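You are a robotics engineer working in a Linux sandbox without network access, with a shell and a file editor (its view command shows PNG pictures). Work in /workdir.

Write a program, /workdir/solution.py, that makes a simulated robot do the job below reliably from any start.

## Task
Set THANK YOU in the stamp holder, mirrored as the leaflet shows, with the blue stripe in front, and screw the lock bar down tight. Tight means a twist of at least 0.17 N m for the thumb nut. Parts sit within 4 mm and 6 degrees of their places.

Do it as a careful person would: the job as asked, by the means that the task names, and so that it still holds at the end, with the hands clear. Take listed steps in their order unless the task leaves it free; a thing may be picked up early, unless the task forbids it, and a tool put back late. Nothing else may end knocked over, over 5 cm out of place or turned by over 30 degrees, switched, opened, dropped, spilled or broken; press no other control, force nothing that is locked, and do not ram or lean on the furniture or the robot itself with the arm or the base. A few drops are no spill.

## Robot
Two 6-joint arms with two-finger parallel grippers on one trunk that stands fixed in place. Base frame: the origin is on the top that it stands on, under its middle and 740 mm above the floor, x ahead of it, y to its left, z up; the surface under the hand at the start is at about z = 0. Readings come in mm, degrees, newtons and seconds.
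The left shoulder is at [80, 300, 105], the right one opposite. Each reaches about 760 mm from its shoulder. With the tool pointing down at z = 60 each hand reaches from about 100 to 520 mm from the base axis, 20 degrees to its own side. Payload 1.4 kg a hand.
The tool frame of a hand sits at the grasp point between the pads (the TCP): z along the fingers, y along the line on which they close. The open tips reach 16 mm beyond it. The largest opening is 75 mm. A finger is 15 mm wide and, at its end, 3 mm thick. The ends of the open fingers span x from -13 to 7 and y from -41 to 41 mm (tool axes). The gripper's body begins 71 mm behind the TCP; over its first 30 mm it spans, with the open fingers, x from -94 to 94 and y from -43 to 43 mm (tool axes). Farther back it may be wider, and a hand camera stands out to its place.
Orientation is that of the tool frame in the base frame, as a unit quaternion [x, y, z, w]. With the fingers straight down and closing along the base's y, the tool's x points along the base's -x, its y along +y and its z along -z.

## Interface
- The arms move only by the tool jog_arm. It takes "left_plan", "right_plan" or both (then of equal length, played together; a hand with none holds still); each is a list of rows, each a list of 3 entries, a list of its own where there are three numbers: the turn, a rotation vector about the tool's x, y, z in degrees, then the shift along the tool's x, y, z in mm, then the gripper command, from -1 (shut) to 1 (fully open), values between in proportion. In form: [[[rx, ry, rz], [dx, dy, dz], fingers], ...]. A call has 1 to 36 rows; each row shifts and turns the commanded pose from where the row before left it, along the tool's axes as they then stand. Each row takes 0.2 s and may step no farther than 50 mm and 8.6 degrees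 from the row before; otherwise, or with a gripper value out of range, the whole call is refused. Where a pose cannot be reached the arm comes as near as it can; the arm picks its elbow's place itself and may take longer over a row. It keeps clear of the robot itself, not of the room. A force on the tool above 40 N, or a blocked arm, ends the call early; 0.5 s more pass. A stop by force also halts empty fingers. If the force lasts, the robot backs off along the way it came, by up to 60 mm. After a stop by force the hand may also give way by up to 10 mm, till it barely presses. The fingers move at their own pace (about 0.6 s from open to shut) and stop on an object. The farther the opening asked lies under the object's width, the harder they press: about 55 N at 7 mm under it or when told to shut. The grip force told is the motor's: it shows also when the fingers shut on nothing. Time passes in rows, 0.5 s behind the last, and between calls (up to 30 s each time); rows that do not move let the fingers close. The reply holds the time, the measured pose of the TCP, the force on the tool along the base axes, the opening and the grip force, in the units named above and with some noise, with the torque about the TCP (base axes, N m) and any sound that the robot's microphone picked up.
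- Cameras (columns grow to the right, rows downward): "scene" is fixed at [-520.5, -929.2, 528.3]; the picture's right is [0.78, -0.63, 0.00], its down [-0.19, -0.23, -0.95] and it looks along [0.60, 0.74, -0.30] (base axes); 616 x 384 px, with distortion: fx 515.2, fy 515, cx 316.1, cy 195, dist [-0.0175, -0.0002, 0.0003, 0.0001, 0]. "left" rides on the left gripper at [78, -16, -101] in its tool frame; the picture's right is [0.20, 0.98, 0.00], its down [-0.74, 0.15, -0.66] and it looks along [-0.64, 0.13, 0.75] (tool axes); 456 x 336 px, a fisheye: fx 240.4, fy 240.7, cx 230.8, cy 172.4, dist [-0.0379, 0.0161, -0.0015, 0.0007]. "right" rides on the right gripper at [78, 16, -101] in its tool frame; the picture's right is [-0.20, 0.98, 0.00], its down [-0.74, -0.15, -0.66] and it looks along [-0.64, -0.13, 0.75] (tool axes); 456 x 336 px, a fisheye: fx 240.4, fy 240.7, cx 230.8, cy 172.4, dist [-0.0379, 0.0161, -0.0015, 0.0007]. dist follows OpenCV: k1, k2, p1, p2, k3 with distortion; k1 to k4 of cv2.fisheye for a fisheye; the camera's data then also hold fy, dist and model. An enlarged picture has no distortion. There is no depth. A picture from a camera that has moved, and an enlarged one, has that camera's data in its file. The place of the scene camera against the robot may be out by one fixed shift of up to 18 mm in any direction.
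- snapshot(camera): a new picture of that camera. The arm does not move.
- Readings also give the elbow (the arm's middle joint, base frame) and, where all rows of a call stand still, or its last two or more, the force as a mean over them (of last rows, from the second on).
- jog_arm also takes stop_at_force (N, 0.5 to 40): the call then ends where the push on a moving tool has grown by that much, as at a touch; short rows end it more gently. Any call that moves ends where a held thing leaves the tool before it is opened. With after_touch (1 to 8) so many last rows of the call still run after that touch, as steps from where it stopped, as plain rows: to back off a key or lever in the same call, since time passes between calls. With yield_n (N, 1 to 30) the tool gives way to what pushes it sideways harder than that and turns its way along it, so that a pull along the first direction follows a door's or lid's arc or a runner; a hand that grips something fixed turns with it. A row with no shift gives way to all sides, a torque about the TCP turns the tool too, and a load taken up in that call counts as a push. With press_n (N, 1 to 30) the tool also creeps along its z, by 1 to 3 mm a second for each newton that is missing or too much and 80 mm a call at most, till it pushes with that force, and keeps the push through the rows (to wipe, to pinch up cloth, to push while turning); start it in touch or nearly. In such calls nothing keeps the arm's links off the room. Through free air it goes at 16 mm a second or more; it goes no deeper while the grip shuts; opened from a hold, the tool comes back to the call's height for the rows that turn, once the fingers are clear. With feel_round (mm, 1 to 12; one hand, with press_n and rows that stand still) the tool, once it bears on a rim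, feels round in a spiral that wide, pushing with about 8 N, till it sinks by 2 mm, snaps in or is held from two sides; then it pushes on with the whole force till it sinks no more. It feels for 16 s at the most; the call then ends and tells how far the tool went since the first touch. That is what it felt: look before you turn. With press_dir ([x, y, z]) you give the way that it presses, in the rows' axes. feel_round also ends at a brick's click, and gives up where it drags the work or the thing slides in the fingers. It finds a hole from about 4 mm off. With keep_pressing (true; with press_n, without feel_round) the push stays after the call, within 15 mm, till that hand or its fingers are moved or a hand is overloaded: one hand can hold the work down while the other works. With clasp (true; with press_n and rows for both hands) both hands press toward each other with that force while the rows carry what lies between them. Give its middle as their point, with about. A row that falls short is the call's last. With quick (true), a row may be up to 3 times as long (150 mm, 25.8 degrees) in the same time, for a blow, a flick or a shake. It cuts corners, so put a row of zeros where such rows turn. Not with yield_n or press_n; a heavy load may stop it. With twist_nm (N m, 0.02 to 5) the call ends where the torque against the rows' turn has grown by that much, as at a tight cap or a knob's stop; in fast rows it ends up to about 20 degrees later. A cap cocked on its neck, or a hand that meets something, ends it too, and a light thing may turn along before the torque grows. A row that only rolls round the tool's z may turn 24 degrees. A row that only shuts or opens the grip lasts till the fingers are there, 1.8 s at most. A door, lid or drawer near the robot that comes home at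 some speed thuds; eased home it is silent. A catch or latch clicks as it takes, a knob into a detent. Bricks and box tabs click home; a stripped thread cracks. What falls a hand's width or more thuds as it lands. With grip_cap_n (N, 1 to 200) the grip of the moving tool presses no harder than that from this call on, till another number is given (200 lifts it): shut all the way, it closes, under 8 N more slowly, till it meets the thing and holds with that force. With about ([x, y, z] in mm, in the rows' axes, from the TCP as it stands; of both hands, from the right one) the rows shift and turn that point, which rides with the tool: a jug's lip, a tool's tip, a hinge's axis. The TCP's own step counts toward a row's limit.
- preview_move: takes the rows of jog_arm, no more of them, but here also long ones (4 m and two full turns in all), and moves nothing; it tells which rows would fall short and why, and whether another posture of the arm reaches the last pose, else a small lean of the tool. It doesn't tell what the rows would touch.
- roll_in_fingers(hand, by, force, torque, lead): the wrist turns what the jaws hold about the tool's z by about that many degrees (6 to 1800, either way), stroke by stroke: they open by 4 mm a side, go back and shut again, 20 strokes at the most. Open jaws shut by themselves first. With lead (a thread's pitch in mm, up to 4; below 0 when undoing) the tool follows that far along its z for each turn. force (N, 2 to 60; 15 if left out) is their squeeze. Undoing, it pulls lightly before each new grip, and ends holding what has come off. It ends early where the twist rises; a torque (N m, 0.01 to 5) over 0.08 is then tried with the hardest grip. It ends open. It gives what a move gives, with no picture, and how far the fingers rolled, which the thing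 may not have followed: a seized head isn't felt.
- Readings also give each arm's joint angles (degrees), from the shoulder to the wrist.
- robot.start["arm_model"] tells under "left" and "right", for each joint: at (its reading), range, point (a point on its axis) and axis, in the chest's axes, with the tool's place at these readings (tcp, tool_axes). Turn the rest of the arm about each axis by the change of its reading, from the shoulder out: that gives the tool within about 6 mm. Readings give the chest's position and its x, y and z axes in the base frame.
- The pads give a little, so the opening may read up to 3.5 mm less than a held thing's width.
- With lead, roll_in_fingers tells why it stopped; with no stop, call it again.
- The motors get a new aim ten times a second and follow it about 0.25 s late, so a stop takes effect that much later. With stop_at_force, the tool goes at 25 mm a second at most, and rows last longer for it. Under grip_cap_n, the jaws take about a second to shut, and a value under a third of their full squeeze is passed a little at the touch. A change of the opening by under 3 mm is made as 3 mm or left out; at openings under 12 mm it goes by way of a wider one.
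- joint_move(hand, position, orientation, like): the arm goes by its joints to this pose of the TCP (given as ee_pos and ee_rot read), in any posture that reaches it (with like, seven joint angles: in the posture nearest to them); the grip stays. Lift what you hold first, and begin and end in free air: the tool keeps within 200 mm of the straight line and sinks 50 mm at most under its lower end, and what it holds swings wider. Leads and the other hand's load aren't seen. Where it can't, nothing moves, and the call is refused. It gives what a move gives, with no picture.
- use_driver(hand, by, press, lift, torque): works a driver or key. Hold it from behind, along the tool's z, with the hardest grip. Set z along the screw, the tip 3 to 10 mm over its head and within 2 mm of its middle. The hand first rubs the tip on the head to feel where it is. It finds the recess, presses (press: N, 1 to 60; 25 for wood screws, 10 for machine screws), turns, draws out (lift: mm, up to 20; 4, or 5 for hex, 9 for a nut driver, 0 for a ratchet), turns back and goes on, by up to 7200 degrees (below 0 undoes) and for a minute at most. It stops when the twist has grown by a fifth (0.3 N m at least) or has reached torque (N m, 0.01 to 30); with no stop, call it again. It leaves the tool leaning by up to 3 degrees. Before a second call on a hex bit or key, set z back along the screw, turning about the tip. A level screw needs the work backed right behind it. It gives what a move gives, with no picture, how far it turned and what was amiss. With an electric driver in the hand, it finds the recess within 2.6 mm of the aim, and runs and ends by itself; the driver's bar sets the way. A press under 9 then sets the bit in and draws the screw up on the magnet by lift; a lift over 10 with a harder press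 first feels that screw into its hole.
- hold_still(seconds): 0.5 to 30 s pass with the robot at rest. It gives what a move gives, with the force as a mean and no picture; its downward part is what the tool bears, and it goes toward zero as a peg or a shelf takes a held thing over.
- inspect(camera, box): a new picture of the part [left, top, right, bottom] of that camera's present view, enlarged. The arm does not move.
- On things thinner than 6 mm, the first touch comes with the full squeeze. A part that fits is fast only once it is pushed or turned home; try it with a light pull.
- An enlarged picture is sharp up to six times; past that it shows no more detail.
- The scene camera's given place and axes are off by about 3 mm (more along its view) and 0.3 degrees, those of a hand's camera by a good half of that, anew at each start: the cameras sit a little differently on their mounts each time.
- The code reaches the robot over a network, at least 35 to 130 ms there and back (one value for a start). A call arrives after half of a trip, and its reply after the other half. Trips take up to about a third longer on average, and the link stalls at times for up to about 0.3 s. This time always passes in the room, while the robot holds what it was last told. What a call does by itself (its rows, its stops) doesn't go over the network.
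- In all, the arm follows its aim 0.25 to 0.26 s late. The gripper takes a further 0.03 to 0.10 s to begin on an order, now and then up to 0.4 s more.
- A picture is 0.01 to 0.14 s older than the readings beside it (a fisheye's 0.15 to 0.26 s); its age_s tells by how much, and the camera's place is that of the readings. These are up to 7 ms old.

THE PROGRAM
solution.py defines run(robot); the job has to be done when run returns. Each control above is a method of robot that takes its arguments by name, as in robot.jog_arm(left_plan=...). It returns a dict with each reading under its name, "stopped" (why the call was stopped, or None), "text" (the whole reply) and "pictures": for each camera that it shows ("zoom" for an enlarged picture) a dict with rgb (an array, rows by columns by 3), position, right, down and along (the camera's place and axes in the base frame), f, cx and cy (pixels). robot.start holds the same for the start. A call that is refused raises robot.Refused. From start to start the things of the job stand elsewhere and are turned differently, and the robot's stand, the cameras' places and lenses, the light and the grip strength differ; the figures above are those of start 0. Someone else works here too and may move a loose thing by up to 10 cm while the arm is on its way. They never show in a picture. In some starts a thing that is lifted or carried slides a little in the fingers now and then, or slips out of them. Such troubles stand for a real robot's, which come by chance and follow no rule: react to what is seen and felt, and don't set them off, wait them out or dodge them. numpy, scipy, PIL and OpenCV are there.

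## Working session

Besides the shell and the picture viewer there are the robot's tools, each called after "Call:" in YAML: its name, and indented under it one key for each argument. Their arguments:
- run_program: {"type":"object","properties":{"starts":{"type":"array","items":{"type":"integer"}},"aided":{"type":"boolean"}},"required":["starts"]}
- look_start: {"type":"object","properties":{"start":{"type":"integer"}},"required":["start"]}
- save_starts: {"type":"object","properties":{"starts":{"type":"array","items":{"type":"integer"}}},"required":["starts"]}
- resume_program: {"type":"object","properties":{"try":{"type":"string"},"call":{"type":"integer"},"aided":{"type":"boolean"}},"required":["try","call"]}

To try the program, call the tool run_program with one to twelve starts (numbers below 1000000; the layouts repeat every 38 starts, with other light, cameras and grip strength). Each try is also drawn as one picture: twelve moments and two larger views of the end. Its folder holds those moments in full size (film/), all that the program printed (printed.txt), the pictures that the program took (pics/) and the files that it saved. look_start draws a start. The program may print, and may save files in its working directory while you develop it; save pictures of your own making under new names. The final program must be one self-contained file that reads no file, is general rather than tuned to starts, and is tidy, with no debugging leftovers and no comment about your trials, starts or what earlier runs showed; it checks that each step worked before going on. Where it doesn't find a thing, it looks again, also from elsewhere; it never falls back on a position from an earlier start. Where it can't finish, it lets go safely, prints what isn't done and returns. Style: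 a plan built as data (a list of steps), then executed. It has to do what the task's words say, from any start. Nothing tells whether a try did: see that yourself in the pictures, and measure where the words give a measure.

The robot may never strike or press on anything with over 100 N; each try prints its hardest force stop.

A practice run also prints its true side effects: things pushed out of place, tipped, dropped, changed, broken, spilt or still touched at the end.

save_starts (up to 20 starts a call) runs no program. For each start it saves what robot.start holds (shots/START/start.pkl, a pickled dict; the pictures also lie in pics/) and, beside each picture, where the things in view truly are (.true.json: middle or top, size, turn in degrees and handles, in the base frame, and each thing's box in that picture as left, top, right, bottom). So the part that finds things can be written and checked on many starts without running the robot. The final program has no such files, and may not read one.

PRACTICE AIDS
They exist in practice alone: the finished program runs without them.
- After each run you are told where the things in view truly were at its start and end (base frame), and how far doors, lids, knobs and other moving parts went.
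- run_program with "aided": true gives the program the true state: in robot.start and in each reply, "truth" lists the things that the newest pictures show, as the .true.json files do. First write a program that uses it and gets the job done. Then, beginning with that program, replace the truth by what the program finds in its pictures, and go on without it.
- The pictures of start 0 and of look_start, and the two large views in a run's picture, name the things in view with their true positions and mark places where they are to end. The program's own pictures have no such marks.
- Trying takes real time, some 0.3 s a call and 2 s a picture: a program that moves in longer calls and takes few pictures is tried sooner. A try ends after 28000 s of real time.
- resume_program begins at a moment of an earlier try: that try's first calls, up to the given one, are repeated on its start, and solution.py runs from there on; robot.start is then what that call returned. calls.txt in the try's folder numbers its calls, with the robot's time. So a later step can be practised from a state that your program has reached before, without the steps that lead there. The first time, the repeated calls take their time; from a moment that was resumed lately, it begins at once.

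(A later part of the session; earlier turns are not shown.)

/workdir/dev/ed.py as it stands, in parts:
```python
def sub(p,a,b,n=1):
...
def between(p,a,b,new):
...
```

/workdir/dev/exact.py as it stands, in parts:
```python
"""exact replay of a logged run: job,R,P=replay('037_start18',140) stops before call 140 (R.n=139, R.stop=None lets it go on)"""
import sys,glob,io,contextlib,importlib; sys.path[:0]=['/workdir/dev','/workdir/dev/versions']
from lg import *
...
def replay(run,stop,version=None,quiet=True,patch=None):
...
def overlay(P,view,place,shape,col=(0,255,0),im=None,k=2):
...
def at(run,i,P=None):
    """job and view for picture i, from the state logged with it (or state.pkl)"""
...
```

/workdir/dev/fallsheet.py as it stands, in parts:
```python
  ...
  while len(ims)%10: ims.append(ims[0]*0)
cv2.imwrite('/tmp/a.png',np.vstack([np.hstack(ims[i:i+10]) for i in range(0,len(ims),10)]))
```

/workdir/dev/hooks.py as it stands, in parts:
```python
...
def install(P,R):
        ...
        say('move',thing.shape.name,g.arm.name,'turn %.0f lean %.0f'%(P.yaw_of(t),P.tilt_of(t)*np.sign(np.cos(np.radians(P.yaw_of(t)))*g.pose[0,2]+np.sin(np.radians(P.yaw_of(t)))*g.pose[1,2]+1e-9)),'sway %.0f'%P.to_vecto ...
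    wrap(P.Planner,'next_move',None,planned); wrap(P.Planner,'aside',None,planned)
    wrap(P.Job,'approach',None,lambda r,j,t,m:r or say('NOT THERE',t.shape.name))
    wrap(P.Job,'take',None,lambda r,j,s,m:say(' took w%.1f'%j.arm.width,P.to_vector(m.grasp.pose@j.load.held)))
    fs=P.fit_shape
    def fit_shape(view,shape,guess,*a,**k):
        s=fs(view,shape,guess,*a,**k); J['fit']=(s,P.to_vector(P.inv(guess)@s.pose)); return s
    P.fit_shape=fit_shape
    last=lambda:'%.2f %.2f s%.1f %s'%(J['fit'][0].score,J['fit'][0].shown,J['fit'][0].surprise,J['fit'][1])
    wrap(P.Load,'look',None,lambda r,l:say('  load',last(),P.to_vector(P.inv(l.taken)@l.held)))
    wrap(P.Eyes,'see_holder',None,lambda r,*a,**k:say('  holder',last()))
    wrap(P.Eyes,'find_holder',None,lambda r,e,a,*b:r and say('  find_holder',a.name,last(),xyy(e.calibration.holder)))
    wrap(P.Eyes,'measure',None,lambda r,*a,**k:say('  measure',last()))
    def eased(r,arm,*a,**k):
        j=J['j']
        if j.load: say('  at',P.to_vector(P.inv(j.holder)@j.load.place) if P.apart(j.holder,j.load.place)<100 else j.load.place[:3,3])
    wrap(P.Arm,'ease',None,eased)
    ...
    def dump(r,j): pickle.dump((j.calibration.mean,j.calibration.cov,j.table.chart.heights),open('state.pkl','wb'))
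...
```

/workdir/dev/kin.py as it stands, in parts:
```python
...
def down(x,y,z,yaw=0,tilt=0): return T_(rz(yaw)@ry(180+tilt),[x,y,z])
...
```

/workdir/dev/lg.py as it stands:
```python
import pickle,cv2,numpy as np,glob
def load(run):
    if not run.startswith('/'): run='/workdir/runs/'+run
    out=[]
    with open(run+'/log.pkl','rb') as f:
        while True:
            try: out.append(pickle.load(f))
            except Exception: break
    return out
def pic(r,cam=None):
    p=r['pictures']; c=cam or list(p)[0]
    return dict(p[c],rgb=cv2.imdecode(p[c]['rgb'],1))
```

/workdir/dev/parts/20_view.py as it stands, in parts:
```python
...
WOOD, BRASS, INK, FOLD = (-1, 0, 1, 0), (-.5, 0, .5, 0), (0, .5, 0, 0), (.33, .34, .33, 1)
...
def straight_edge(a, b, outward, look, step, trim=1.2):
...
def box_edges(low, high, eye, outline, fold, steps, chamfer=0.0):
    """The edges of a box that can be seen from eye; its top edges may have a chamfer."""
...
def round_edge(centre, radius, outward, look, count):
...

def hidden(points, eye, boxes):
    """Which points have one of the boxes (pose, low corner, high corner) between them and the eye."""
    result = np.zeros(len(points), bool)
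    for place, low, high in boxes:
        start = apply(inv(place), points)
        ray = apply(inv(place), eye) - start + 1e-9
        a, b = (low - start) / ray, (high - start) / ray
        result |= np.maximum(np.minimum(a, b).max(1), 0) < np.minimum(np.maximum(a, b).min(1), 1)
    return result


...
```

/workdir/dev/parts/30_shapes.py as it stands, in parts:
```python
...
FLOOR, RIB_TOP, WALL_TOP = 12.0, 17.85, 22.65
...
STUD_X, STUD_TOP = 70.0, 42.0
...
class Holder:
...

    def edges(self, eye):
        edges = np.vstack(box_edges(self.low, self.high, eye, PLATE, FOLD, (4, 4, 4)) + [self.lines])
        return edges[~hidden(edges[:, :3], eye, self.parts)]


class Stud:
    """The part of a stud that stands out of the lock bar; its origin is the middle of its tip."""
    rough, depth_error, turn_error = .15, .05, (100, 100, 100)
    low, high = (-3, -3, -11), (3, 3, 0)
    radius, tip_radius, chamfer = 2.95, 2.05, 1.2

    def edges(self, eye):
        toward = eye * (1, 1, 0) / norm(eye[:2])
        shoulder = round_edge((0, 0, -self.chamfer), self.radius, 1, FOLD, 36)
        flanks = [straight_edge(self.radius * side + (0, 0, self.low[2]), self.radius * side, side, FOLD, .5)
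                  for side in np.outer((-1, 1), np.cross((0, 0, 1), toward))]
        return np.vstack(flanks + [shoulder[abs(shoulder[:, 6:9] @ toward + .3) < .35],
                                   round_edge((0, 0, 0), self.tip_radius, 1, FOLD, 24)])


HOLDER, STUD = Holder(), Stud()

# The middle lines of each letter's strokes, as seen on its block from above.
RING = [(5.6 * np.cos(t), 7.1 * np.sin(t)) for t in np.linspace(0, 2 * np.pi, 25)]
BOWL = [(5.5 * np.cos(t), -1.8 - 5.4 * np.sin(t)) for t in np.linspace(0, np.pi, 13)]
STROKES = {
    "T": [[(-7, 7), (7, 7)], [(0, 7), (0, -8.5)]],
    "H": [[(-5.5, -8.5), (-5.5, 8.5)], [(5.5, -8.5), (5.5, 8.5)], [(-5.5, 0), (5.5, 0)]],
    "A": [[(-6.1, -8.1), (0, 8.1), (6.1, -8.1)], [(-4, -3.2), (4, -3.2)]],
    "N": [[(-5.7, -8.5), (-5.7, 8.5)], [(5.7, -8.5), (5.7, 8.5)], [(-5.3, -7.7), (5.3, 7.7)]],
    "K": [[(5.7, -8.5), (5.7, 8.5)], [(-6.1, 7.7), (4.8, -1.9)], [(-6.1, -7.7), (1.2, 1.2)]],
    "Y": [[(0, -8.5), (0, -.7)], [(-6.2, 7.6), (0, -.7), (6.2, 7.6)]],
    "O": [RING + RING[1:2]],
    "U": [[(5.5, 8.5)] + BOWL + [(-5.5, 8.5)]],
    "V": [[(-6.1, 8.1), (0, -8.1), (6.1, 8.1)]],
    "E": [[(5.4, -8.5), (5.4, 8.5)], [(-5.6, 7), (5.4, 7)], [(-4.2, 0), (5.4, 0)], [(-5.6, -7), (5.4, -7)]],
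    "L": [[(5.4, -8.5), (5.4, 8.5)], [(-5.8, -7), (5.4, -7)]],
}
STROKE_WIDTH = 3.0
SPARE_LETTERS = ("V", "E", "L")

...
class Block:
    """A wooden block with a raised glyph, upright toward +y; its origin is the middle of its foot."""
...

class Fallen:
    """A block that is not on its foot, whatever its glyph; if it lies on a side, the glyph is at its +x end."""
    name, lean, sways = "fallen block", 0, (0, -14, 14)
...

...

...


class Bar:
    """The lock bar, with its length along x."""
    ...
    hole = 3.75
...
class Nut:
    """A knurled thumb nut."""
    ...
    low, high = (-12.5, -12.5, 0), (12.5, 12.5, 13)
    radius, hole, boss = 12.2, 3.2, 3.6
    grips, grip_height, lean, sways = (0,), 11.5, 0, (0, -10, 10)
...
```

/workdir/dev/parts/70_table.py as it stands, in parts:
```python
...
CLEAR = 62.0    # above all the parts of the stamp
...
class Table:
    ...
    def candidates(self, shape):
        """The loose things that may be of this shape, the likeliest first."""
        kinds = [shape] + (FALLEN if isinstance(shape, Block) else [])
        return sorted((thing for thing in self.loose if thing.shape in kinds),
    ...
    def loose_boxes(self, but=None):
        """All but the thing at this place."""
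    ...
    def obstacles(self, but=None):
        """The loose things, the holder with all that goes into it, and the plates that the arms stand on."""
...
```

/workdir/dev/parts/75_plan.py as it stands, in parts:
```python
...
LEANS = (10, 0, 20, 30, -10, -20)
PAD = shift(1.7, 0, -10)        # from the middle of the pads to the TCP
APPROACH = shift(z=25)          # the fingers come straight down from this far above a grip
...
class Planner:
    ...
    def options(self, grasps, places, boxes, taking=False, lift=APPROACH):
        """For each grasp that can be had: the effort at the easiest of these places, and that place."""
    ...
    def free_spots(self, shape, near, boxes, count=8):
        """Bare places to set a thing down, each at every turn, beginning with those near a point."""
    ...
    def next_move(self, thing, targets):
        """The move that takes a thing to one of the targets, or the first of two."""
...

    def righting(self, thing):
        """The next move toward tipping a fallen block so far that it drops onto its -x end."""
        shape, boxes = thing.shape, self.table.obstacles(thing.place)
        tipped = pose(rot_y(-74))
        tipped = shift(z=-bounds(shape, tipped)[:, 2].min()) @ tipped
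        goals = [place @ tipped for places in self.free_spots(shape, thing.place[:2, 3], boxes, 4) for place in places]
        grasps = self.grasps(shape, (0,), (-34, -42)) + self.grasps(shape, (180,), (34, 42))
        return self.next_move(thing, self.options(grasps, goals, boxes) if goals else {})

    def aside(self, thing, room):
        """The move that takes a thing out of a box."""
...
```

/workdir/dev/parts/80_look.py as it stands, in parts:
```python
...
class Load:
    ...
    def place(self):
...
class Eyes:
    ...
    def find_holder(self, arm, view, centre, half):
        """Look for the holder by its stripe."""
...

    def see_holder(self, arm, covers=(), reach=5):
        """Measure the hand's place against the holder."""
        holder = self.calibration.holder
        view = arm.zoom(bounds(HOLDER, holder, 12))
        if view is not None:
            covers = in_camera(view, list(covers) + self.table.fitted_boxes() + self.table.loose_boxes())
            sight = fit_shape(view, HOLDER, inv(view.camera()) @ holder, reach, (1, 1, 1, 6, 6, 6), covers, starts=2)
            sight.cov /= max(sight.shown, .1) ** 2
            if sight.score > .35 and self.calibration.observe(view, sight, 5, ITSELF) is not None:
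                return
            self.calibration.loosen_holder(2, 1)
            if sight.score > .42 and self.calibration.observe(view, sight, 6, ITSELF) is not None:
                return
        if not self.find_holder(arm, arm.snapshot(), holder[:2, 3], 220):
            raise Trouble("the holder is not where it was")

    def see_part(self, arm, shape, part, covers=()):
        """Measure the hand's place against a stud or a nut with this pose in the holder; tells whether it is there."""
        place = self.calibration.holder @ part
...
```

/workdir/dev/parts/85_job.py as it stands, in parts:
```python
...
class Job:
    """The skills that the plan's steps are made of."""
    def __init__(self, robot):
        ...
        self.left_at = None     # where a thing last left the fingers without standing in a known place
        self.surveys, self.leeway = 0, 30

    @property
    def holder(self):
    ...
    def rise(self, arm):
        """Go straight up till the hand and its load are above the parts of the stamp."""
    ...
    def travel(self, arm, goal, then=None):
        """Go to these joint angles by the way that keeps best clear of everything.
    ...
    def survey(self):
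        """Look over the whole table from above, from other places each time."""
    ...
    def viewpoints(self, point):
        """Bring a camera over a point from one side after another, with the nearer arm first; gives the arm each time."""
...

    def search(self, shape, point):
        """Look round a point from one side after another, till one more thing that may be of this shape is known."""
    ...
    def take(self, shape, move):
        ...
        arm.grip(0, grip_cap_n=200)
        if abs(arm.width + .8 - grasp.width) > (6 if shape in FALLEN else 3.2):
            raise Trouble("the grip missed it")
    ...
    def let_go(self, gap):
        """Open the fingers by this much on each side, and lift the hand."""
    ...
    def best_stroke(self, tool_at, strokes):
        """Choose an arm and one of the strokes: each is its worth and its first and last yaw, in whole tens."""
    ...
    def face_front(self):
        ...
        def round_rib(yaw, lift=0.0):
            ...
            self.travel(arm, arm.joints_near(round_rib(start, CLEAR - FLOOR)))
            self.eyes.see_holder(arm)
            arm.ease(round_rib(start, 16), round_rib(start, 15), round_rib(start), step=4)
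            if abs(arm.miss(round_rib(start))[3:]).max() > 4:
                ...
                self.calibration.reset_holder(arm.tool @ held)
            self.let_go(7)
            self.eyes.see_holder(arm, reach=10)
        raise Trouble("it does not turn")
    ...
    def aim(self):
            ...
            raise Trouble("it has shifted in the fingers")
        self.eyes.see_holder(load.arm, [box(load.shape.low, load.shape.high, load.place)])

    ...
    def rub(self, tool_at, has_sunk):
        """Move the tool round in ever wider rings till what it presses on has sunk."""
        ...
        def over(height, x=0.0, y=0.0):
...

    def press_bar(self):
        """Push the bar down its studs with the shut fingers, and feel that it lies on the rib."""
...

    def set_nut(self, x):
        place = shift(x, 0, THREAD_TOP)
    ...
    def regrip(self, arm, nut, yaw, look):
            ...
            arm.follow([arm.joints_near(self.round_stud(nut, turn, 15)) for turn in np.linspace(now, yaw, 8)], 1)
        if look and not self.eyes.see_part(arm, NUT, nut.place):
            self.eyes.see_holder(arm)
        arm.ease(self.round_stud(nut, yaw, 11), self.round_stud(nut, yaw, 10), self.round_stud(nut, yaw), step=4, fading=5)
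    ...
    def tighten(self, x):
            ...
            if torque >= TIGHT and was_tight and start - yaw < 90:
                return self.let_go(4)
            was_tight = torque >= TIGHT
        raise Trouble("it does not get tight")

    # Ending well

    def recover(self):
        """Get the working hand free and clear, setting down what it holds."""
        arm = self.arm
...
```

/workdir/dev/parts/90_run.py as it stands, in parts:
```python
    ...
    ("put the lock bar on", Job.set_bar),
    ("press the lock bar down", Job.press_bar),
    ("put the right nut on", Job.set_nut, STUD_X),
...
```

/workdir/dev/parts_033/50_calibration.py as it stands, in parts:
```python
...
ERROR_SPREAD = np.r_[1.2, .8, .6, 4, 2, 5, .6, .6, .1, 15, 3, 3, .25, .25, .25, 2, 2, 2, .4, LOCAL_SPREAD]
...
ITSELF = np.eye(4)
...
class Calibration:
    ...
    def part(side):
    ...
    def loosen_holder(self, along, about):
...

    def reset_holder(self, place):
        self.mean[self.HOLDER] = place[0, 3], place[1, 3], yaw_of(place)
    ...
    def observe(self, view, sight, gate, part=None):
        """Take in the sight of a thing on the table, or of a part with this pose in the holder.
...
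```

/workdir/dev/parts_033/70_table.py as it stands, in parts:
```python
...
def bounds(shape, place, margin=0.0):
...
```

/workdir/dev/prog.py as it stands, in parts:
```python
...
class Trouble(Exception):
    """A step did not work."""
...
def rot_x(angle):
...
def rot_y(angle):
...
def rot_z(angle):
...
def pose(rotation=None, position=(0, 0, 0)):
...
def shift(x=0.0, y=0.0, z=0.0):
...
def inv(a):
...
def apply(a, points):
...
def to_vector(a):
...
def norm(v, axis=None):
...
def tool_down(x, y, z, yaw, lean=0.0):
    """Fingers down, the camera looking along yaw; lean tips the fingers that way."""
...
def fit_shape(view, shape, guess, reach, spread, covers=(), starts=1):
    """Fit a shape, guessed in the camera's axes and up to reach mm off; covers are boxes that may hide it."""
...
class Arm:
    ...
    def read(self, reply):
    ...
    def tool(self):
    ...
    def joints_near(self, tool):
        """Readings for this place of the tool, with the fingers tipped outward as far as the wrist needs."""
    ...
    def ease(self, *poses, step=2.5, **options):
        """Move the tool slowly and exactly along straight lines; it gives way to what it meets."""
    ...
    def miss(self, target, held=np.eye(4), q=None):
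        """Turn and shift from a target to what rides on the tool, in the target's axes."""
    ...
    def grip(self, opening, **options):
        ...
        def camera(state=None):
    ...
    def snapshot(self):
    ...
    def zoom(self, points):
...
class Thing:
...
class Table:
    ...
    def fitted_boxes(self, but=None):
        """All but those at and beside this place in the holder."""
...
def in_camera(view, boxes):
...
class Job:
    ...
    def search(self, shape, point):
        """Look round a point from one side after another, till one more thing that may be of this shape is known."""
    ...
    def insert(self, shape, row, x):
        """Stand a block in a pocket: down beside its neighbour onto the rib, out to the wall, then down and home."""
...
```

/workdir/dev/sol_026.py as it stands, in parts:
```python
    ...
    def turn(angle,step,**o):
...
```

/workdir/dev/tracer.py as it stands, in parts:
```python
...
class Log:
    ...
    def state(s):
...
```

```bash
cd /workdir; python - <<'E'
import sys; sys.path.insert(0,'/workdir/dev')
from exact import *
import re
n=int(re.search(r'(\d+) +\d+ ===== turn',open('runs/037_start6/out.txt').read())[1])
j,R,P=replay('037_start6',n); print(R.off); pickle.dump((j.calibration.mean,j.calibration.cov,0),open('runs/037_start6/state.pkl','wb'))
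j,arm,v,R,P=at('037_start6',657)
for n,row,x in [('T',1,41),('H',1,21),('A',1,1),('N',1,-19),('K',1,-39),('Y',-1,21),('O',-1,1),('U',-1,-19),('heart',-1,41),('heart',-1,-39)]: j.table.fitted.append(P.Thing(P.BLOCKS[n],P.shift(x,row*21.5,12)))
j.table.fitted+=[P.Thing(P.BAR,P.shift(z=17.85)),P.Thing(P.NUT,P.shift(70,0,36)),P.Thing(P.NUT,P.shift(-70,0,36))]
g=P.inv(v.camera())@j.holder
for reach,starts in((5,2),(5,4),(10,4)):
    s=P.fit_shape(v,P.HOLDER,g,reach,(1,1,1,6,6,6),P.in_camera(v,j.table.fitted_boxes()),starts=starts); print('%.2f %.2f'%(s.score,s.shown),P.to_vector(P.inv(g)@s.pose))
a=overlay(P,v,s.pose,P.HOLDER); b=cv2.imread('/tmp/b.png'); c=np.zeros((450+700,1350,3),np.uint8); c[:450]=b; c[450:,:912]=a[100:800]; cv2.imwrite('/tmp/a.png',c); print('ok')
E
```

```text
0
0.35 0.47 [-1.37 -0.73 -0.18  0.74  2.5   0.27]
0.35 0.47 [-1.37 -0.73 -0.18  0.74  2.5   0.27]
0.35 0.47 [-1.38 -0.73 -0.18  0.74  2.5   0.29]
ok
```

View /tmp/a.png

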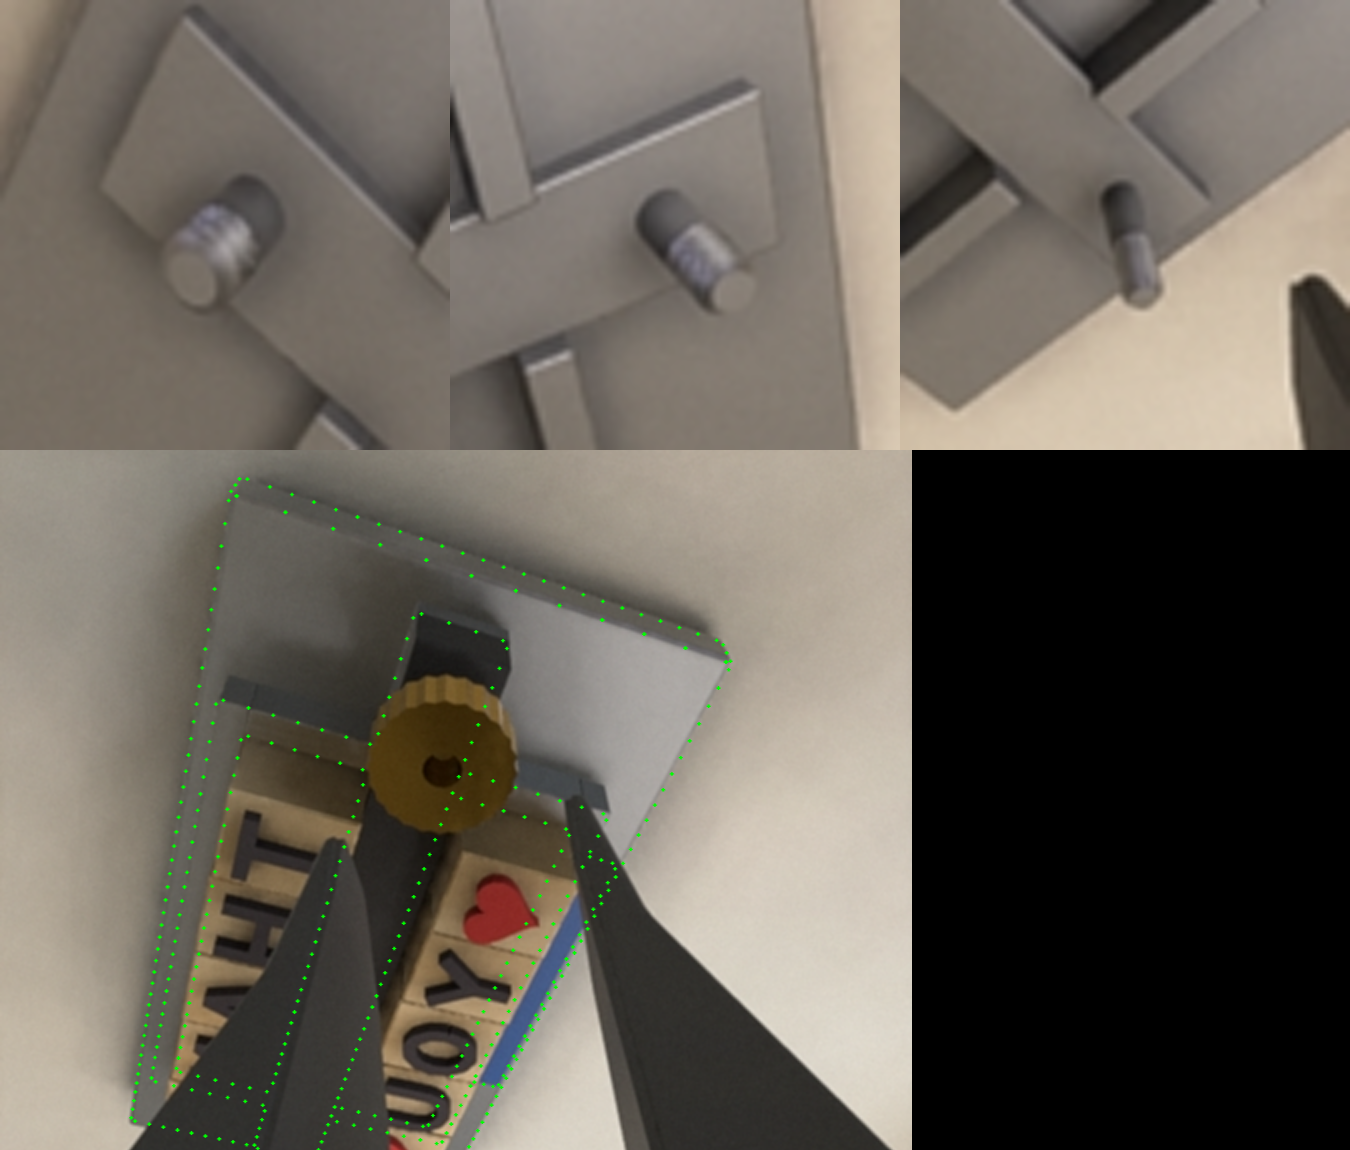

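```bash
cd /workdir; sed -n 256,266p runs/037_start26/out.txt | cut -c1-170; python - <<'E'
import sys; sys.path.insert(0,'/workdir/dev')
from lg import *
L=load('037_start26'); last=None
for i in range(850,900):
    for t in L[i][2].get('truth') or []:
        if 'nut' in t['name'] and t['centre'][0]>330 and (t['centre'],t['tilt'])!=last: print(i,L[i][0],t['centre'],t['yaw'],t['tilt']); last=t['centre'],t['tilt']
E
python dev/pics.py 037_start26 4 866-880; cat dev/parts/40_find.py
```

```text
 844 2196 move nut right turn 180 lean 10 sway 0 (404 -189 90) -> (280 112 -93) effort 0.2 last
 855 2219   slid [ 0.   0.  -0.1 -0.3  0.1 -3.5]
 856 2219   measure 0.77 1.00 s0.4 [ 0.5  0.7  0.  -0.1 -0.3 -0.2]
 859 2227  took w23.8 [ 0.  -0.1 -0.   0.6  0.  -0.3]
   #860 jog_arm: stopped in row 7 (right hand): the held thing left the tool; the commanded pose is now the measured one
put the left nut on: stopped in row 7 (right hand): the held thing left the tool; the commanded pose is now the measured one
 860 2229 RECOVER
 865 2236 SEARCH nut [ 403.6 -190.2]
 916 2303   find_holder left 0.46 0.55 s5.6 [-1.   1.7  0.2 -2.9 -0.7  3.9] (278 43 -93)
 930 2316   find_holder left 0.60 0.68 s1.5 [ 0.1  0.4 -0.1  1.7 -0.3 -0.6] (278 43 -93)
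 939 2330   fallen 1 (193 -507 -90) 0.48 1.00 z-2.3
850 joint_move [409.0, -189.0, 7.0] -2.0 0
860 jog_arm [396.0, -188.0, 13.0] -92.0 90
# ---------------------------------------------------------- finding things

GLYPH_TURNS = np.arange(0, 360, 10)


def peaks_of(plan, image, least, spacing):
    """Rows and columns of an image's peaks, the highest first."""
    found = np.argwhere((image > least) & (image == cv2.dilate(image, plan.disc(spacing))) & plan.seen)
    return sorted(map(tuple, found), key=lambda index: -image[index])


def holder_guesses(view, centre, half):
    """Where the holder would stand, for each blue stripe in view."""
    plan = Plan(view, centre, half, FLOOR, 1.0)
    bluer, cooler = plan.blue - plan.green, -plan.warmth
    mask = (bluer > plan.level(bluer) + .22) & (cooler > plan.level(cooler) + .5)
    guesses = []
    for points in plan.blobs(mask, 200, 1300):
        place, length, width = strip_of(points)
        if 55 < length < 105 and width < 16:
            guesses += [place @ flat(0, 0, turn) @ shift(y=-HOLDER.stripe_middle) for turn in (0, 180)]
    return guesses


def bar_guesses(view, centre, half):
    """Where dark strips of the bar's size lie."""
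    plan = Plan(view, centre, half, BAR.high[2] / 2, 1.5)
    dark = cv2.morphologyEx(plan.red, cv2.MORPH_BLACKHAT, np.ones((25, 25), np.uint8))
    guesses = []
    for least in (.5, .8):
        mask = cv2.morphologyEx((dark > least).astype(np.uint8), cv2.MORPH_OPEN, plan.disc(5)) > 0
        for place, length, width in map(strip_of, plan.blobs(mask, 1800, 6500)):
            if 148 < length < 190 and width < 38 and all(apart(place, other) > 15 for other in guesses):
                guesses.append(place)
    return guesses


def nut_guesses(view, centre, half):
    """Where plain brass discs with a dark hole lie."""
    plan = Plan(view, centre, half, NUT.high[2], 1.0)
    yellow = plan.green - plan.blue
    brass = cv2.morphologyEx(yellow - plan.level(yellow), cv2.MORPH_CLOSE, plan.disc(5))
    dark = cv2.morphologyEx(plan.red, cv2.MORPH_BLACKHAT, plan.disc(5))
    hole = cv2.GaussianBlur(dark, (0, 0), 1.5)
    rim = plan.disc(10) - np.pad(plan.disc(5), 5)
    hole -= 4 * cv2.filter2D(dark, -1, rim / rim.sum())
    hole *= cv2.erode(brass, plan.disc(8)) > .2
    return [flat(*plan.points[index][:2], 0) for index in peaks_of(plan, hole, .12, 10)[:6]]


@functools.lru_cache(12)
def glyph_patterns(smear):
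    """The top of every block at every turn, a millimetre to the pixel; smear is the relief's shift in the view."""
    grid = np.dstack(np.meshgrid(*[np.arange(-15.25, 15.5, .5)] * 2))
    rotations = np.array([rot_z(turn)[:2, :2] for turn in GLYPH_TURNS])[:, None]

    def coarse(mask):
        return mask.reshape(-1, 31, 2, 31, 2).mean((2, 4), dtype=np.float32).reshape(-1, 31 * 31)

    faces = coarse((abs(grid @ rotations) < (9.5, 11.5)).all(-1))
    layers = [(grid - share * np.array(smear)) @ rotations for share in (0, .5, 1)]
    patterns = np.array([coarse(~np.any([block.inked(layer) for layer in layers], 0)) for block in BLOCKS.values()])
    patterns -= (patterns * faces).sum(-1, keepdims=True) / faces.sum(-1, keepdims=True)
    return faces, patterns * faces / np.sqrt((patterns ** 2 * faces).sum(-1, keepdims=True))


def guess_block(view, point):
    """The standing block whose top fits best near a point: its shape, its place and how well it fits."""
    plan = Plan(view, point, 20.5, Block.high[2], .5)
    eye = view.camera()[:3, 3]
    faces, patterns = glyph_patterns(tuple(np.round((point - eye[:2]) * 3 / (eye[2] - plan.z))))
    patch = cv2.resize(plan.green - plan.green.mean(), (41, 41), interpolation=cv2.INTER_AREA)
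    windows = np.lib.stride_tricks.sliding_window_view(patch, (31, 31)).reshape(121, -1).T
    contrast = np.sqrt(np.maximum(faces @ windows ** 2 - (faces @ windows) ** 2 / faces.sum(1, keepdims=True), 1))
    match = patterns @ windows / contrast
    if np.percentile(plan.red - plan.green, 97) < np.median(plan.red - plan.green) + .4:
        match[list(BLOCKS).index("heart")] = 0
    kind, turn, offset = np.unravel_index(match.argmax(), match.shape)
    place = flat(*(point + np.array(divmod(offset, 11))[::-1] - 5.25), GLYPH_TURNS[turn])
    return list(BLOCKS.values())[kind], place, match.max()


def block_guesses(view, centre, half):
    """Shape and place for each glyph on wood."""
    plan = Plan(view, centre, half, Block.high[2] + 1.5, 1.0)
    ink = cv2.morphologyEx(plan.green, cv2.MORPH_BLACKHAT, np.ones((19, 19), np.uint8))
    wood = cv2.blur((plan.warmth > plan.level(plan.warmth) + .2).astype(np.float32), (27, 27))
    ink = cv2.GaussianBlur(np.minimum(ink, .8) * plan.seen, (0, 0), 5) * (wood > .2)
    guesses = [guess_block(view, plan.points[index][:2]) for index in peaks_of(plan, ink, .14, 9)[:25]]
    return [(shape, place) for shape, place, match in guesses if match > .7]


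def read_glyph(view, place):
    """Which block has this pose in the camera's axes: how alike it looks, its shape and its turn against the pose."""
    grid = np.dstack(np.meshgrid(np.arange(-9, 9.1, .5), np.arange(-11, 11.1, .5), Block.high[2]))
    pixels, eye = view.pixels(apply(place, grid)), inv(place)[:3, 3]
    free = view.shows(pixels)
    if free.mean() < .8:
        return 0.0, None, 0
    red, green, blue = np.moveaxis(sample(view.rgb, pixels), -1, 0)
    woody = np.log(green / blue) + .25 * np.log(green)
    run = (eye[:2] - grid[..., :2]) / (eye[2] - Block.high[2])
    readings = []
    for block, turn in itertools.product(BLOCKS.values(), (0, 180)):
        ink = np.any([block.inked((grid[..., :2] + h * run) @ rot_z(turn)[:2, :2]) for h in range(4)], 0)
        pattern = cv2.GaussianBlur((~ink).astype(np.float32), (0, 0), 1.6)
        is_red = np.median((red / green)[ink]) > 1.5 * np.median((red / green)[~ink])
        if is_red == (block.name == "heart"):
            readings.append((np.corrcoef(pattern[free], woody[free])[0, 1], block, turn))
    return max(readings, key=lambda reading: reading[0], default=(0.0, None, 0))


def small_things_in(view, centre, half):
    """Shape and sight of each block and nut that stands in this square of the table."""
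    to_camera, found = inv(view.camera()), []
    for shape, place in block_guesses(view, centre, half):
        sight = fit_shape(view, shape, to_camera @ place, 4, (2, 2, 5, 3, 3, 3))
        likeness, read, turn = read_glyph(view, sight.pose)
        if likeness > .7 and (read is not shape or turn):
            shape, sight = read, fit_shape(view, read, sight.pose @ flat(0, 0, turn), 2, (2, 2, 3, 2, 2, 2))
        if likeness > .7 and sight.score > .4:
            found.append((shape, sight))
    sights = [fit_shape(view, NUT, to_camera @ place, 4, (2, 2, 5, 3, 3, 3)) for place in nut_guesses(view, centre, half)]
    return found + [(NUT, sight) for sight in sights if sight.score > .45 and sight.shown > .6]


def shades_in(view, shape, place, low, high):
    """The brightness at points of a box in a fallen block's axes, as far as they can be seen."""
    points = np.stack(np.meshgrid(*map(np.linspace, low, high, (8, 8, 8))), -1).reshape(-1, 3)
    pixels = view.pixels(apply(place, points))
    seen = view.shows(pixels) & ~hidden(points, inv(place)[:3, 3], [box(shape.low, shape.high, inset=.1)])
    return sample(view.rgb, pixels)[seen, 1]


def fallen_blocks_in(view, centre, half, known):
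    """Shape and sight of each plain wooden box of a block's size, but for those in the known shapes and poses."""
    plan, to_camera = Plan(view, centre, half, 14, 1.0), inv(view.camera())
    wood = (plan.warmth > plan.level(plan.warmth) + .2) & ~plan.covered_by(known)
    found = []
    for points in plan.blobs(cv2.morphologyEx(wood.astype(np.uint8), cv2.MORPH_OPEN, plan.disc(4)) > 0, 400, 2200)[:4]:
        fits = [(shape, fit_shape(view, shape, to_camera @ flat(*points.mean(0), yaw), 7, (1, 1, 15, 5, 5, 2)))
                for shape in FALLEN for yaw in range(0, 180, 30)]
        shape, sight = max(fits, key=lambda fit: fit[1].score * np.sqrt(fit[1].shown))
        x, y, z = shape.high
        top = shades_in(view, shape, sight.pose, (2 - x, 2 - y, z), (x - 2, y - 2, z))
        if sight.score > .42 and sight.shown > .55 and len(top) > 300 and np.percentile(top, 6) > .56 * np.percentile(top, 90):
            end = max((sight.pose, sight.pose @ flat(0, 0, 180)), key=lambda end: (
                (shades_in(view, shape, end, (x + .3, 3 - y, 3), (x + 2.7, y - 3, z - 3)) < .5 * np.median(top)) - .15).sum())
            found.append((shape, fit_shape(view, shape, end, 2, (2, 2, 3, 2, 2, 2))))
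    return found


def bare_table(view):
    """The pixels that show nothing but the table."""
    log = np.log(view.rgb)
    light = cv2.GaussianBlur(log.mean(2), (0, 0), .8)
    smooth = (np.hypot(*np.gradient(light)) < .018) & (view.hand == 0) & (light > 3.3)
    tint = cv2.GaussianBlur(log[..., ::2] - log[..., 1:2], (0, 0), 1.5)
    usual = smooth & (light > np.percentile(light[smooth], 35))
    tint -= np.median(tint[usual], 0)
    plain = smooth & (abs(tint.sum(2)) < .1) & (abs(np.diff(tint)[..., 0]) < .25) & (light > np.median(light[usual]) - .75)
    plain = cv2.morphologyEx(plain.astype(np.uint8), cv2.MORPH_OPEN, np.ones((5, 5), np.uint8))
    _, labels, stats, _ = cv2.connectedComponentsWithStats(plain, connectivity=4)
    return (plain > 0) & (stats[labels, cv2.CC_STAT_AREA] > 2000)


def spots_in(view, reach, known=()):
    """Middles of the small patches of wood or brass colour, the nearest to the camera first, but for the known things."""
    below = view.camera()[:2, 3]
    plan = Plan(view, below, reach, 15, 2.0)
    warm = cv2.morphologyEx(cv2.blur(plan.warmth, (3, 3)), cv2.MORPH_TOPHAT, np.ones((25, 25), np.uint8)) > .2
    spots = [points.mean(0) for points in plan.blobs(warm & ~plan.covered_by(known), 200, 5000)]
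    return sorted((spot for spot in spots if norm(spot - below) < reach), key=lambda spot: norm(spot - below))


def standing(camera, shape, sight, z=0.0):
    """Where a sighted shape stands if its foot is level and at this height."""
    eye, top = camera[:3, 3], apply(camera @ sight.pose, (0, 0, shape.high[2]))
    x, y, _ = eye + (top - eye) * (z + shape.high[2] - eye[2]) / (top[2] - eye[2])
    return flat(x, y, yaw_of(camera @ sight.pose), z)
```

View /tmp/a.png

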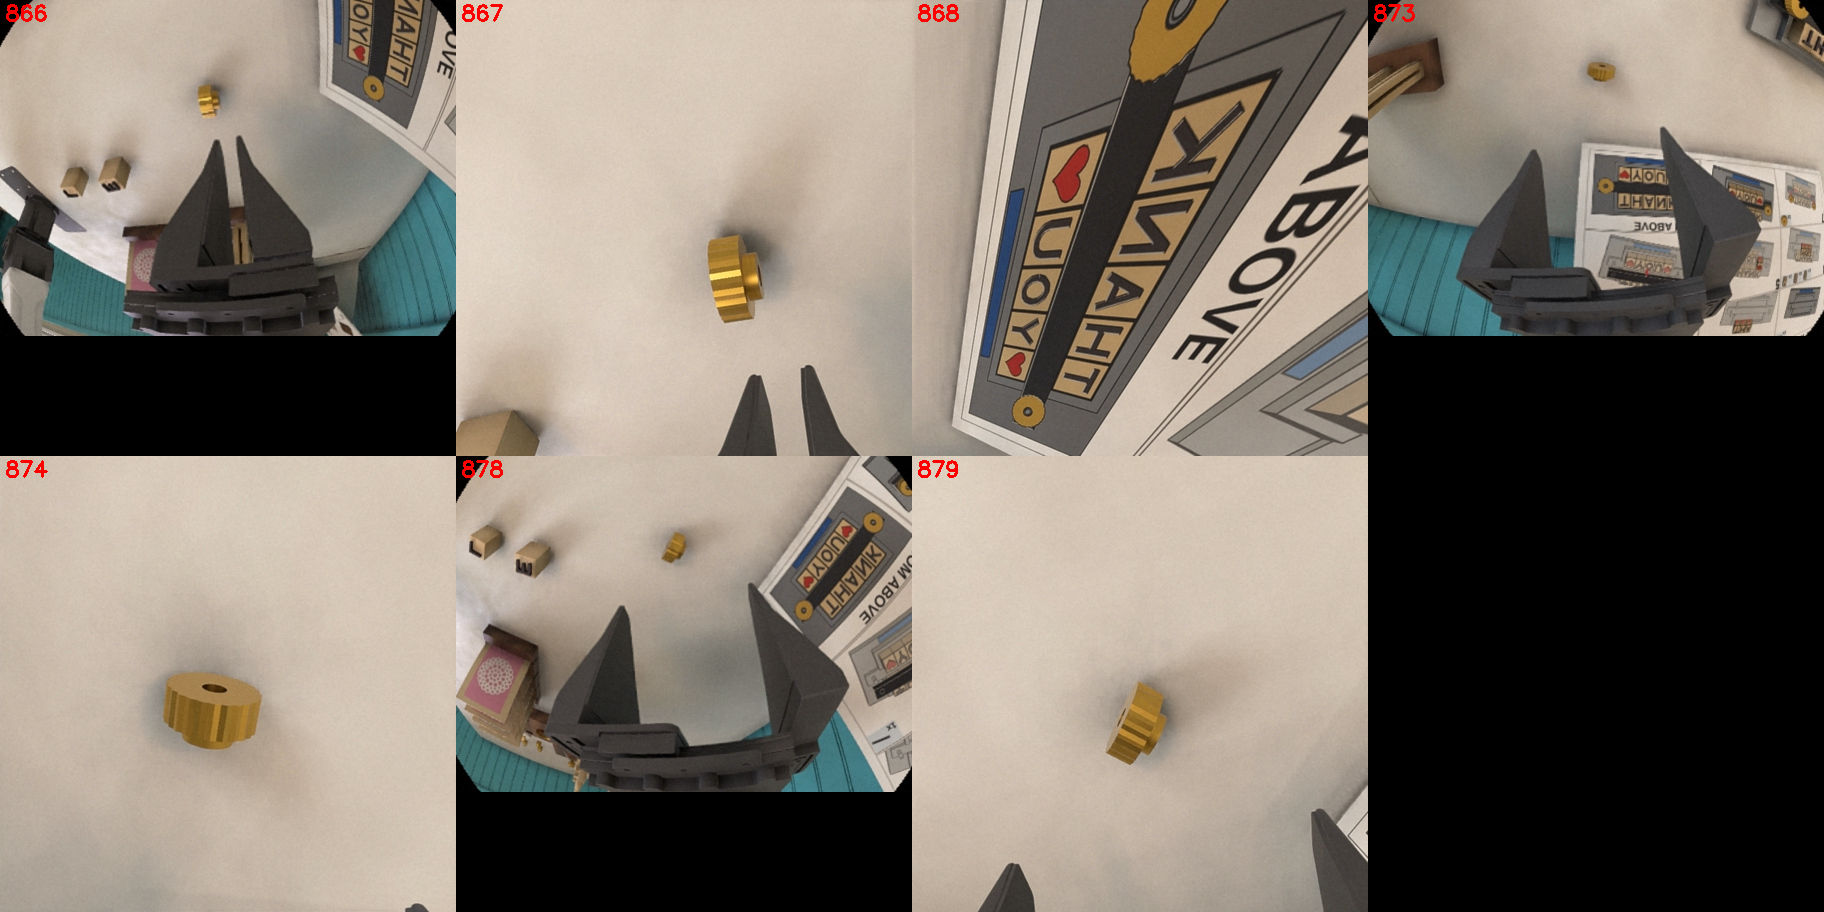

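```bash
cd /workdir
python - <<'E'
import sys; sys.path.insert(0,'dev')
from ed import *
# --- holder check
sub('50_calibration.py','''    def reset_holder(''','''    def loosen_arm(self, side):
        self.cov[self.part(side), self.part(side)] += np.diag((ERROR_SPREAD / 3) ** 2)

    def reset_holder(''')
between('80_look.py','    def see_holder(','    def see_part(','''    def see_holder(self, arm, covers=(), reach=5):
        """Measure the hand's place against the holder; tells whether that could be made out."""
        holder = self.calibration.holder
        view = arm.zoom(bounds(HOLDER, holder, 12))
        if view is not None:
            covers = in_camera(view, list(covers) + self.table.fitted_boxes() + self.table.loose_boxes())
            sight = fit_shape(view, HOLDER, inv(view.camera()) @ holder, reach, (1, 1, 1, 6, 6, 6), covers, starts=2)
            sight.cov /= max(sight.shown, .1) ** 2
            if sight.score > .3 and self.calibration.observe(view, sight, 5, ITSELF) is not None:
                return True
            self.calibration.loosen_holder(2, 1)
            if sight.score > .5 and sight.shown > .6:
                self.calibration.loosen_arm(arm.side)
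            if sight.score > .42 and self.calibration.observe(view, sight, 6, ITSELF) is not None:
                return True
        return self.find_holder(arm, arm.snapshot(), holder[:2, 3], 220)

''')
sub('85_job.py','''        self.surveys, self.leeway = 0, 30
''','''        self.surveys, self.leeway = 0, 30
        self.holder_lost, self.holder_sought = False, None      # the latter: with how many things fitted
''')
sub('85_job.py','''    def search(self, shape, point):''','''    def check_holder(self, arm, covers=(), reach=5):
        """Look at the holder; if it does not show from here, it first has to be seen from elsewhere."""
        if not self.eyes.see_holder(arm, covers, reach) and self.holder_sought != len(self.table.fitted):
            self.holder_lost = True
            raise Trouble("the holder is not to be seen")

    def seek_holder(self):
        if not any(self.eyes.see_holder(arm, reach=10) for arm in self.viewpoints(self.holder[:2, 3])):
            self.survey()
        self.holder_lost, self.holder_sought = False, len(self.table.fitted)

    def search(self, shape, point):''')
sub('85_job.py','''            self.eyes.see_holder(arm)
            arm.ease(round_rib(start, 16)''','''            self.check_holder(arm)
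            arm.ease(round_rib(start, 16)''')
sub('85_job.py','''            self.let_go(7)
            self.eyes.see_holder(arm, reach=10)''','''            self.let_go(7)
            self.check_holder(arm, reach=10)''')
sub('85_job.py','self.eyes.see_holder(load.arm, [box','self.check_holder(load.arm, [box')
sub('85_job.py','''NUT, nut.place):
            self.eyes.see_holder(arm)''','''NUT, nut.place):
            self.check_holder(arm)''')
sub('85_job.py','''            self.let_go(4)
        self.rise(arm)

    def finish(self):
''','''            self.let_go(4)
        self.rise(arm)
        if self.holder_lost:
            self.seek_holder()

    def finish(self):
        self.holder_lost = False
''')
# --- bar
between('85_job.py','    def press_bar(self):','    def set_nut(','''    def come_over_rib(self, x, opening):
        """Bring the fingers over this point of the rib, closing across it; gives the arm, and its pose for a height of the tips."""
        def tool_at(yaw, tips=RIB_TOP + 6):
            return self.holder @ tool_down(x, 0, tips + TIP, yaw)

        arm, yaw, _ = self.best_stroke(tool_at, [(1, yaw, yaw) for yaw in (0, 180)])
        arm.opening = opening
        self.travel(arm, arm.joints_near(tool_at(yaw, CLEAR)))
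        self.check_holder(arm)
        return arm, functools.partial(tool_at, yaw)

    def bar_is_down(self):
        """Feel with the shut fingers whether the bar lies on the rib."""
        top = RIB_TOP + BAR.high[2]
        arm, tips_at = self.come_over_rib(0, 0)
        arm.ease(tips_at(52), tips_at(51), tips_at(top - 8), step=4, fading=4)
        height = arm.tool[2, 3] - TIP
        arm.ease(tips_at(54), step=6, fading=1)
        return height < top + 2.3

    def work_down(self, x):
        """Take the bar by one end and rub it down its stud."""
        arm, tips_at = self.come_over_rib(x, 2 * BAR.high[1] + 14)
        arm.ease(tips_at(47), tips_at(46), tips_at(WALL_TOP + 2), step=4)
        if abs(arm.miss(tips_at(WALL_TOP + 2))[3:]).max() > 4:
            raise Trouble("the fingers did not get round it")
        arm.grip(0, grip_cap_n=200)
        start = arm.tool[2, 3]
        self.rub(lambda dx, dy: shift(dx, dy) @ tips_at(RIB_TOP + 1), lambda: arm.tool[2, 3] < start - 3)
        self.let_go(5)

    def seat_bar(self):
        """The bar may hang on a stud's step or a wall's edge; then work its ends down in turn."""
        for x in (STUD_X + 3, -STUD_X - 3):
            if self.bar_is_down():
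                return
            self.work_down(x)
        if not self.bar_is_down():
            raise Trouble("it does not go down")

''')
sub('90_run.py','("press the lock bar down", Job.press_bar)','("get the lock bar down onto the rib", Job.seat_bar)')
sub('90_run.py','Job.press_bar','Job.seat_bar')
sub('75_plan.py','PAD = shift(1.7, 0, -10) ','TIP = 16                        # from the TCP to the fingertips\nPAD = shift(1.7, 0, -10) ')
# --- fallen nut and bar
sub('20_view.py','''def hidden(points''','''def drum_edges(radius, heights, eye, outline, count):
    """The edges of an upright cylinder that can be seen from eye."""
    sides = np.outer((-1, 1), np.cross((0, 0, 1), eye)) / (norm(eye[:2]) + 1e-9)
    edges = [straight_edge(radius * side + (0, 0, heights[0]), radius * side + (0, 0, heights[1]), side, outline, 2)
             for side in sides if norm(eye[:2]) > abs(eye[2])]
    for z, up in zip(heights, (-1, 1)):
        ring = round_edge((0, 0, z), radius, 1, outline, count)
        flank, face = ((eye - ring[:, :3]) * ring[:, 6:9]).sum(1) > 0, up * (eye[2] - z) > 0
        ring[:, 8], ring[flank & face, 9:] = up, FOLD
        edges.append(ring[flank | face])
    return edges


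def hidden(points''')
between('30_shapes.py','class Fallen:','class Bar:','')
between('30_shapes.py','''    def edges(self, eye):
        top = round_edge((0, 0, self.high[2]), self.radius''',None,'''    def edges(self, eye):
        edges = drum_edges(self.radius, (self.boss, self.high[2]), eye, BRASS, 48)
        if eye[2] < self.boss + .25 * norm(eye):
            edges += drum_edges(self.boss_radius, (0, self.boss), eye, FOLD, 24)
        if abs(eye[2] - self.boss) > .15 * norm(eye):
            edges.append(round_edge((0, 0, self.high[2] * (eye[2] > 0)), self.hole, 1, FOLD, 20))
        return np.vstack(edges)


class Wood:
    """The body of a block, whatever its glyph."""
    name = "block"
    low, high = Block.low, Block.high

    def edges(self, eye):
        return np.vstack(box_edges(self.low, self.high, eye, WOOD, FOLD, (1.2, 1.2, 1.2), .5))


class Fallen:
    """A shape that lies otherwise than on its foot, with this pose.

    Turned by tip and let go, it drops onto its foot, or onto a side if it lay upside down.
    """
    rough, depth_error, turn_error = .25, .005, (1, 1, 1)
    lean, sways = 0, (0, -14, 14)

    def __init__(self, shape, lying, grip_height, turns=1, grips=(0, 180), tip=rot_y(-74), tipping_leans=(34, 42)):
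        self.shape, self.lying, self.name = shape, lying, "fallen " + shape.name
        self.grip_height, self.turns, self.grips, self.tipping_leans = grip_height, turns, grips, tipping_leans
        self.low, self.high = (tuple(end(bounds(shape, lying), 0)) for end in (np.min, np.max))
        self.tipped = shift(z=-bounds(self, pose(tip))[:, 2].min()) @ pose(tip)

    def edges(self, eye):
        edges = self.shape.edges(apply(inv(self.lying), eye))
        edges[:, :9] = (edges[:, :9].reshape(-1, 3) @ self.lying[:3, :3].T).reshape(-1, 9)
        edges[:, :3] += self.lying[:3, 3]
        return edges


BLOCKS = {name: Block(name) for name in list(STROKES) + ["heart"]}
BAR, NUT = Bar(), Nut()
FALLEN_BLOCKS = [Fallen(Wood(), pose(rot_y(90), (-15, 0, 10)), 12), Fallen(Wood(), pose(rot_y(90) @ rot_z(90), (-15, 0, 12)), 16),
                 Fallen(Wood(), pose(rot_y(180), (0, 0, 33)), 25, 2, Block.grips)]
NUT_ON_RIM = Fallen(NUT, pose(rot_y(90), (-10, 0, NUT.radius)), 10)
NUT_ON_HEAD = Fallen(NUT, pose(rot_y(180), (0, 0, NUT.high[2])), 8, 12, (0,))
BAR_ON_SIDE = Fallen(BAR, pose(rot_x(90), (0, 6, 8.75)), 17, 2, (0,), rot_x(55), (0, 10, -10))
FALLEN = {BAR: [BAR_ON_SIDE], NUT: [NUT_ON_RIM, NUT_ON_HEAD]} | dict.fromkeys(BLOCKS.values(), FALLEN_BLOCKS)
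''')
sub('30_shapes.py','radius, hole, boss = 12.2, 3.2, 3.6','radius, hole, boss, boss_radius = 12.2, 3.2, 3.6, 6.5')
sub('70_table.py','kinds = [shape] + (FALLEN if isinstance(shape, Block) else [])','kinds = [shape] + FALLEN[shape]')
sub('85_job.py','(6 if shape in FALLEN else 3.2)','(6 if shape in FALLEN_BLOCKS else 3.2)')
between('75_plan.py','    def righting(','    def aside(','''    def righting(self, thing):
        """The next move toward tipping a fallen thing over."""
        shape, boxes = thing.shape, self.table.obstacles(thing.place)
        goals = [place @ shape.tipped for places in self.free_spots(shape, thing.place[:2, 3], boxes, 4) for place in places]
        grasps = self.grasps(shape, (0,), np.negative(shape.tipping_leans)) + self.grasps(shape, (180,), shape.tipping_leans)
        return self.next_move(thing, self.options(grasps, goals, boxes) if goals else {})

''')
E
grep -n "FALLEN\|is NUT\|is not NUT\|is BAR" dev/parts/*.py dev/hooks.py dev/x_fall.py | cut -c1-190
```

```text
dev/parts/30_shapes.py:200:FALLEN_BLOCKS = [Fallen(Wood(), pose(rot_y(90), (-15, 0, 10)), 12), Fallen(Wood(), pose(rot_y(90) @ rot_z(90), (-15, 0, 12)), 16),
dev/parts/30_shapes.py:205:FALLEN = {BAR: [BAR_ON_SIDE], NUT: [NUT_ON_RIM, NUT_ON_HEAD]} | dict.fromkeys(BLOCKS.values(), FALLEN_BLOCKS)
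dev/parts/40_find.py:142:                for shape in FALLEN for yaw in range(0, 180, 30)]
dev/parts/70_table.py:84:        kinds = [shape] + FALLEN[shape]
dev/parts/85_job.py:148:            self.eyes.look_round(arm, point, shape is BAR)
dev/parts/85_job.py:174:        if (shape is BAR or thing.weight > 2) and not found and all(apart(other.place, thing.place) > 14 for other in seen) \
dev/parts/85_job.py:180:                move.source = place if shape is not NUT else flat(*place[:2, 3], yaw_of(move.source))
dev/parts/85_job.py:195:        place = flat(*place[:2, 3], yaw_of(move.source if shape is NUT else place))
dev/parts/85_job.py:207:        if abs(arm.width + .8 - grasp.width) > (6 if shape in FALLEN_BLOCKS else 3.2):
dev/hooks.py:60:        for sh,si in r: say('  fallen',P.FALLEN.index(sh),xyy(P.standing(v.camera(),sh,si)),'%.2f %.2f'%(si.score,si.shown),'z%.1f'%(v.camera()@si.pose)[2,3])
dev/x_fall.py:23:        if 'last' in R.J and (job.left_at is not None or any(t.shape in P.FALLEN for t in r) or not r): show(R.J['last'])
```

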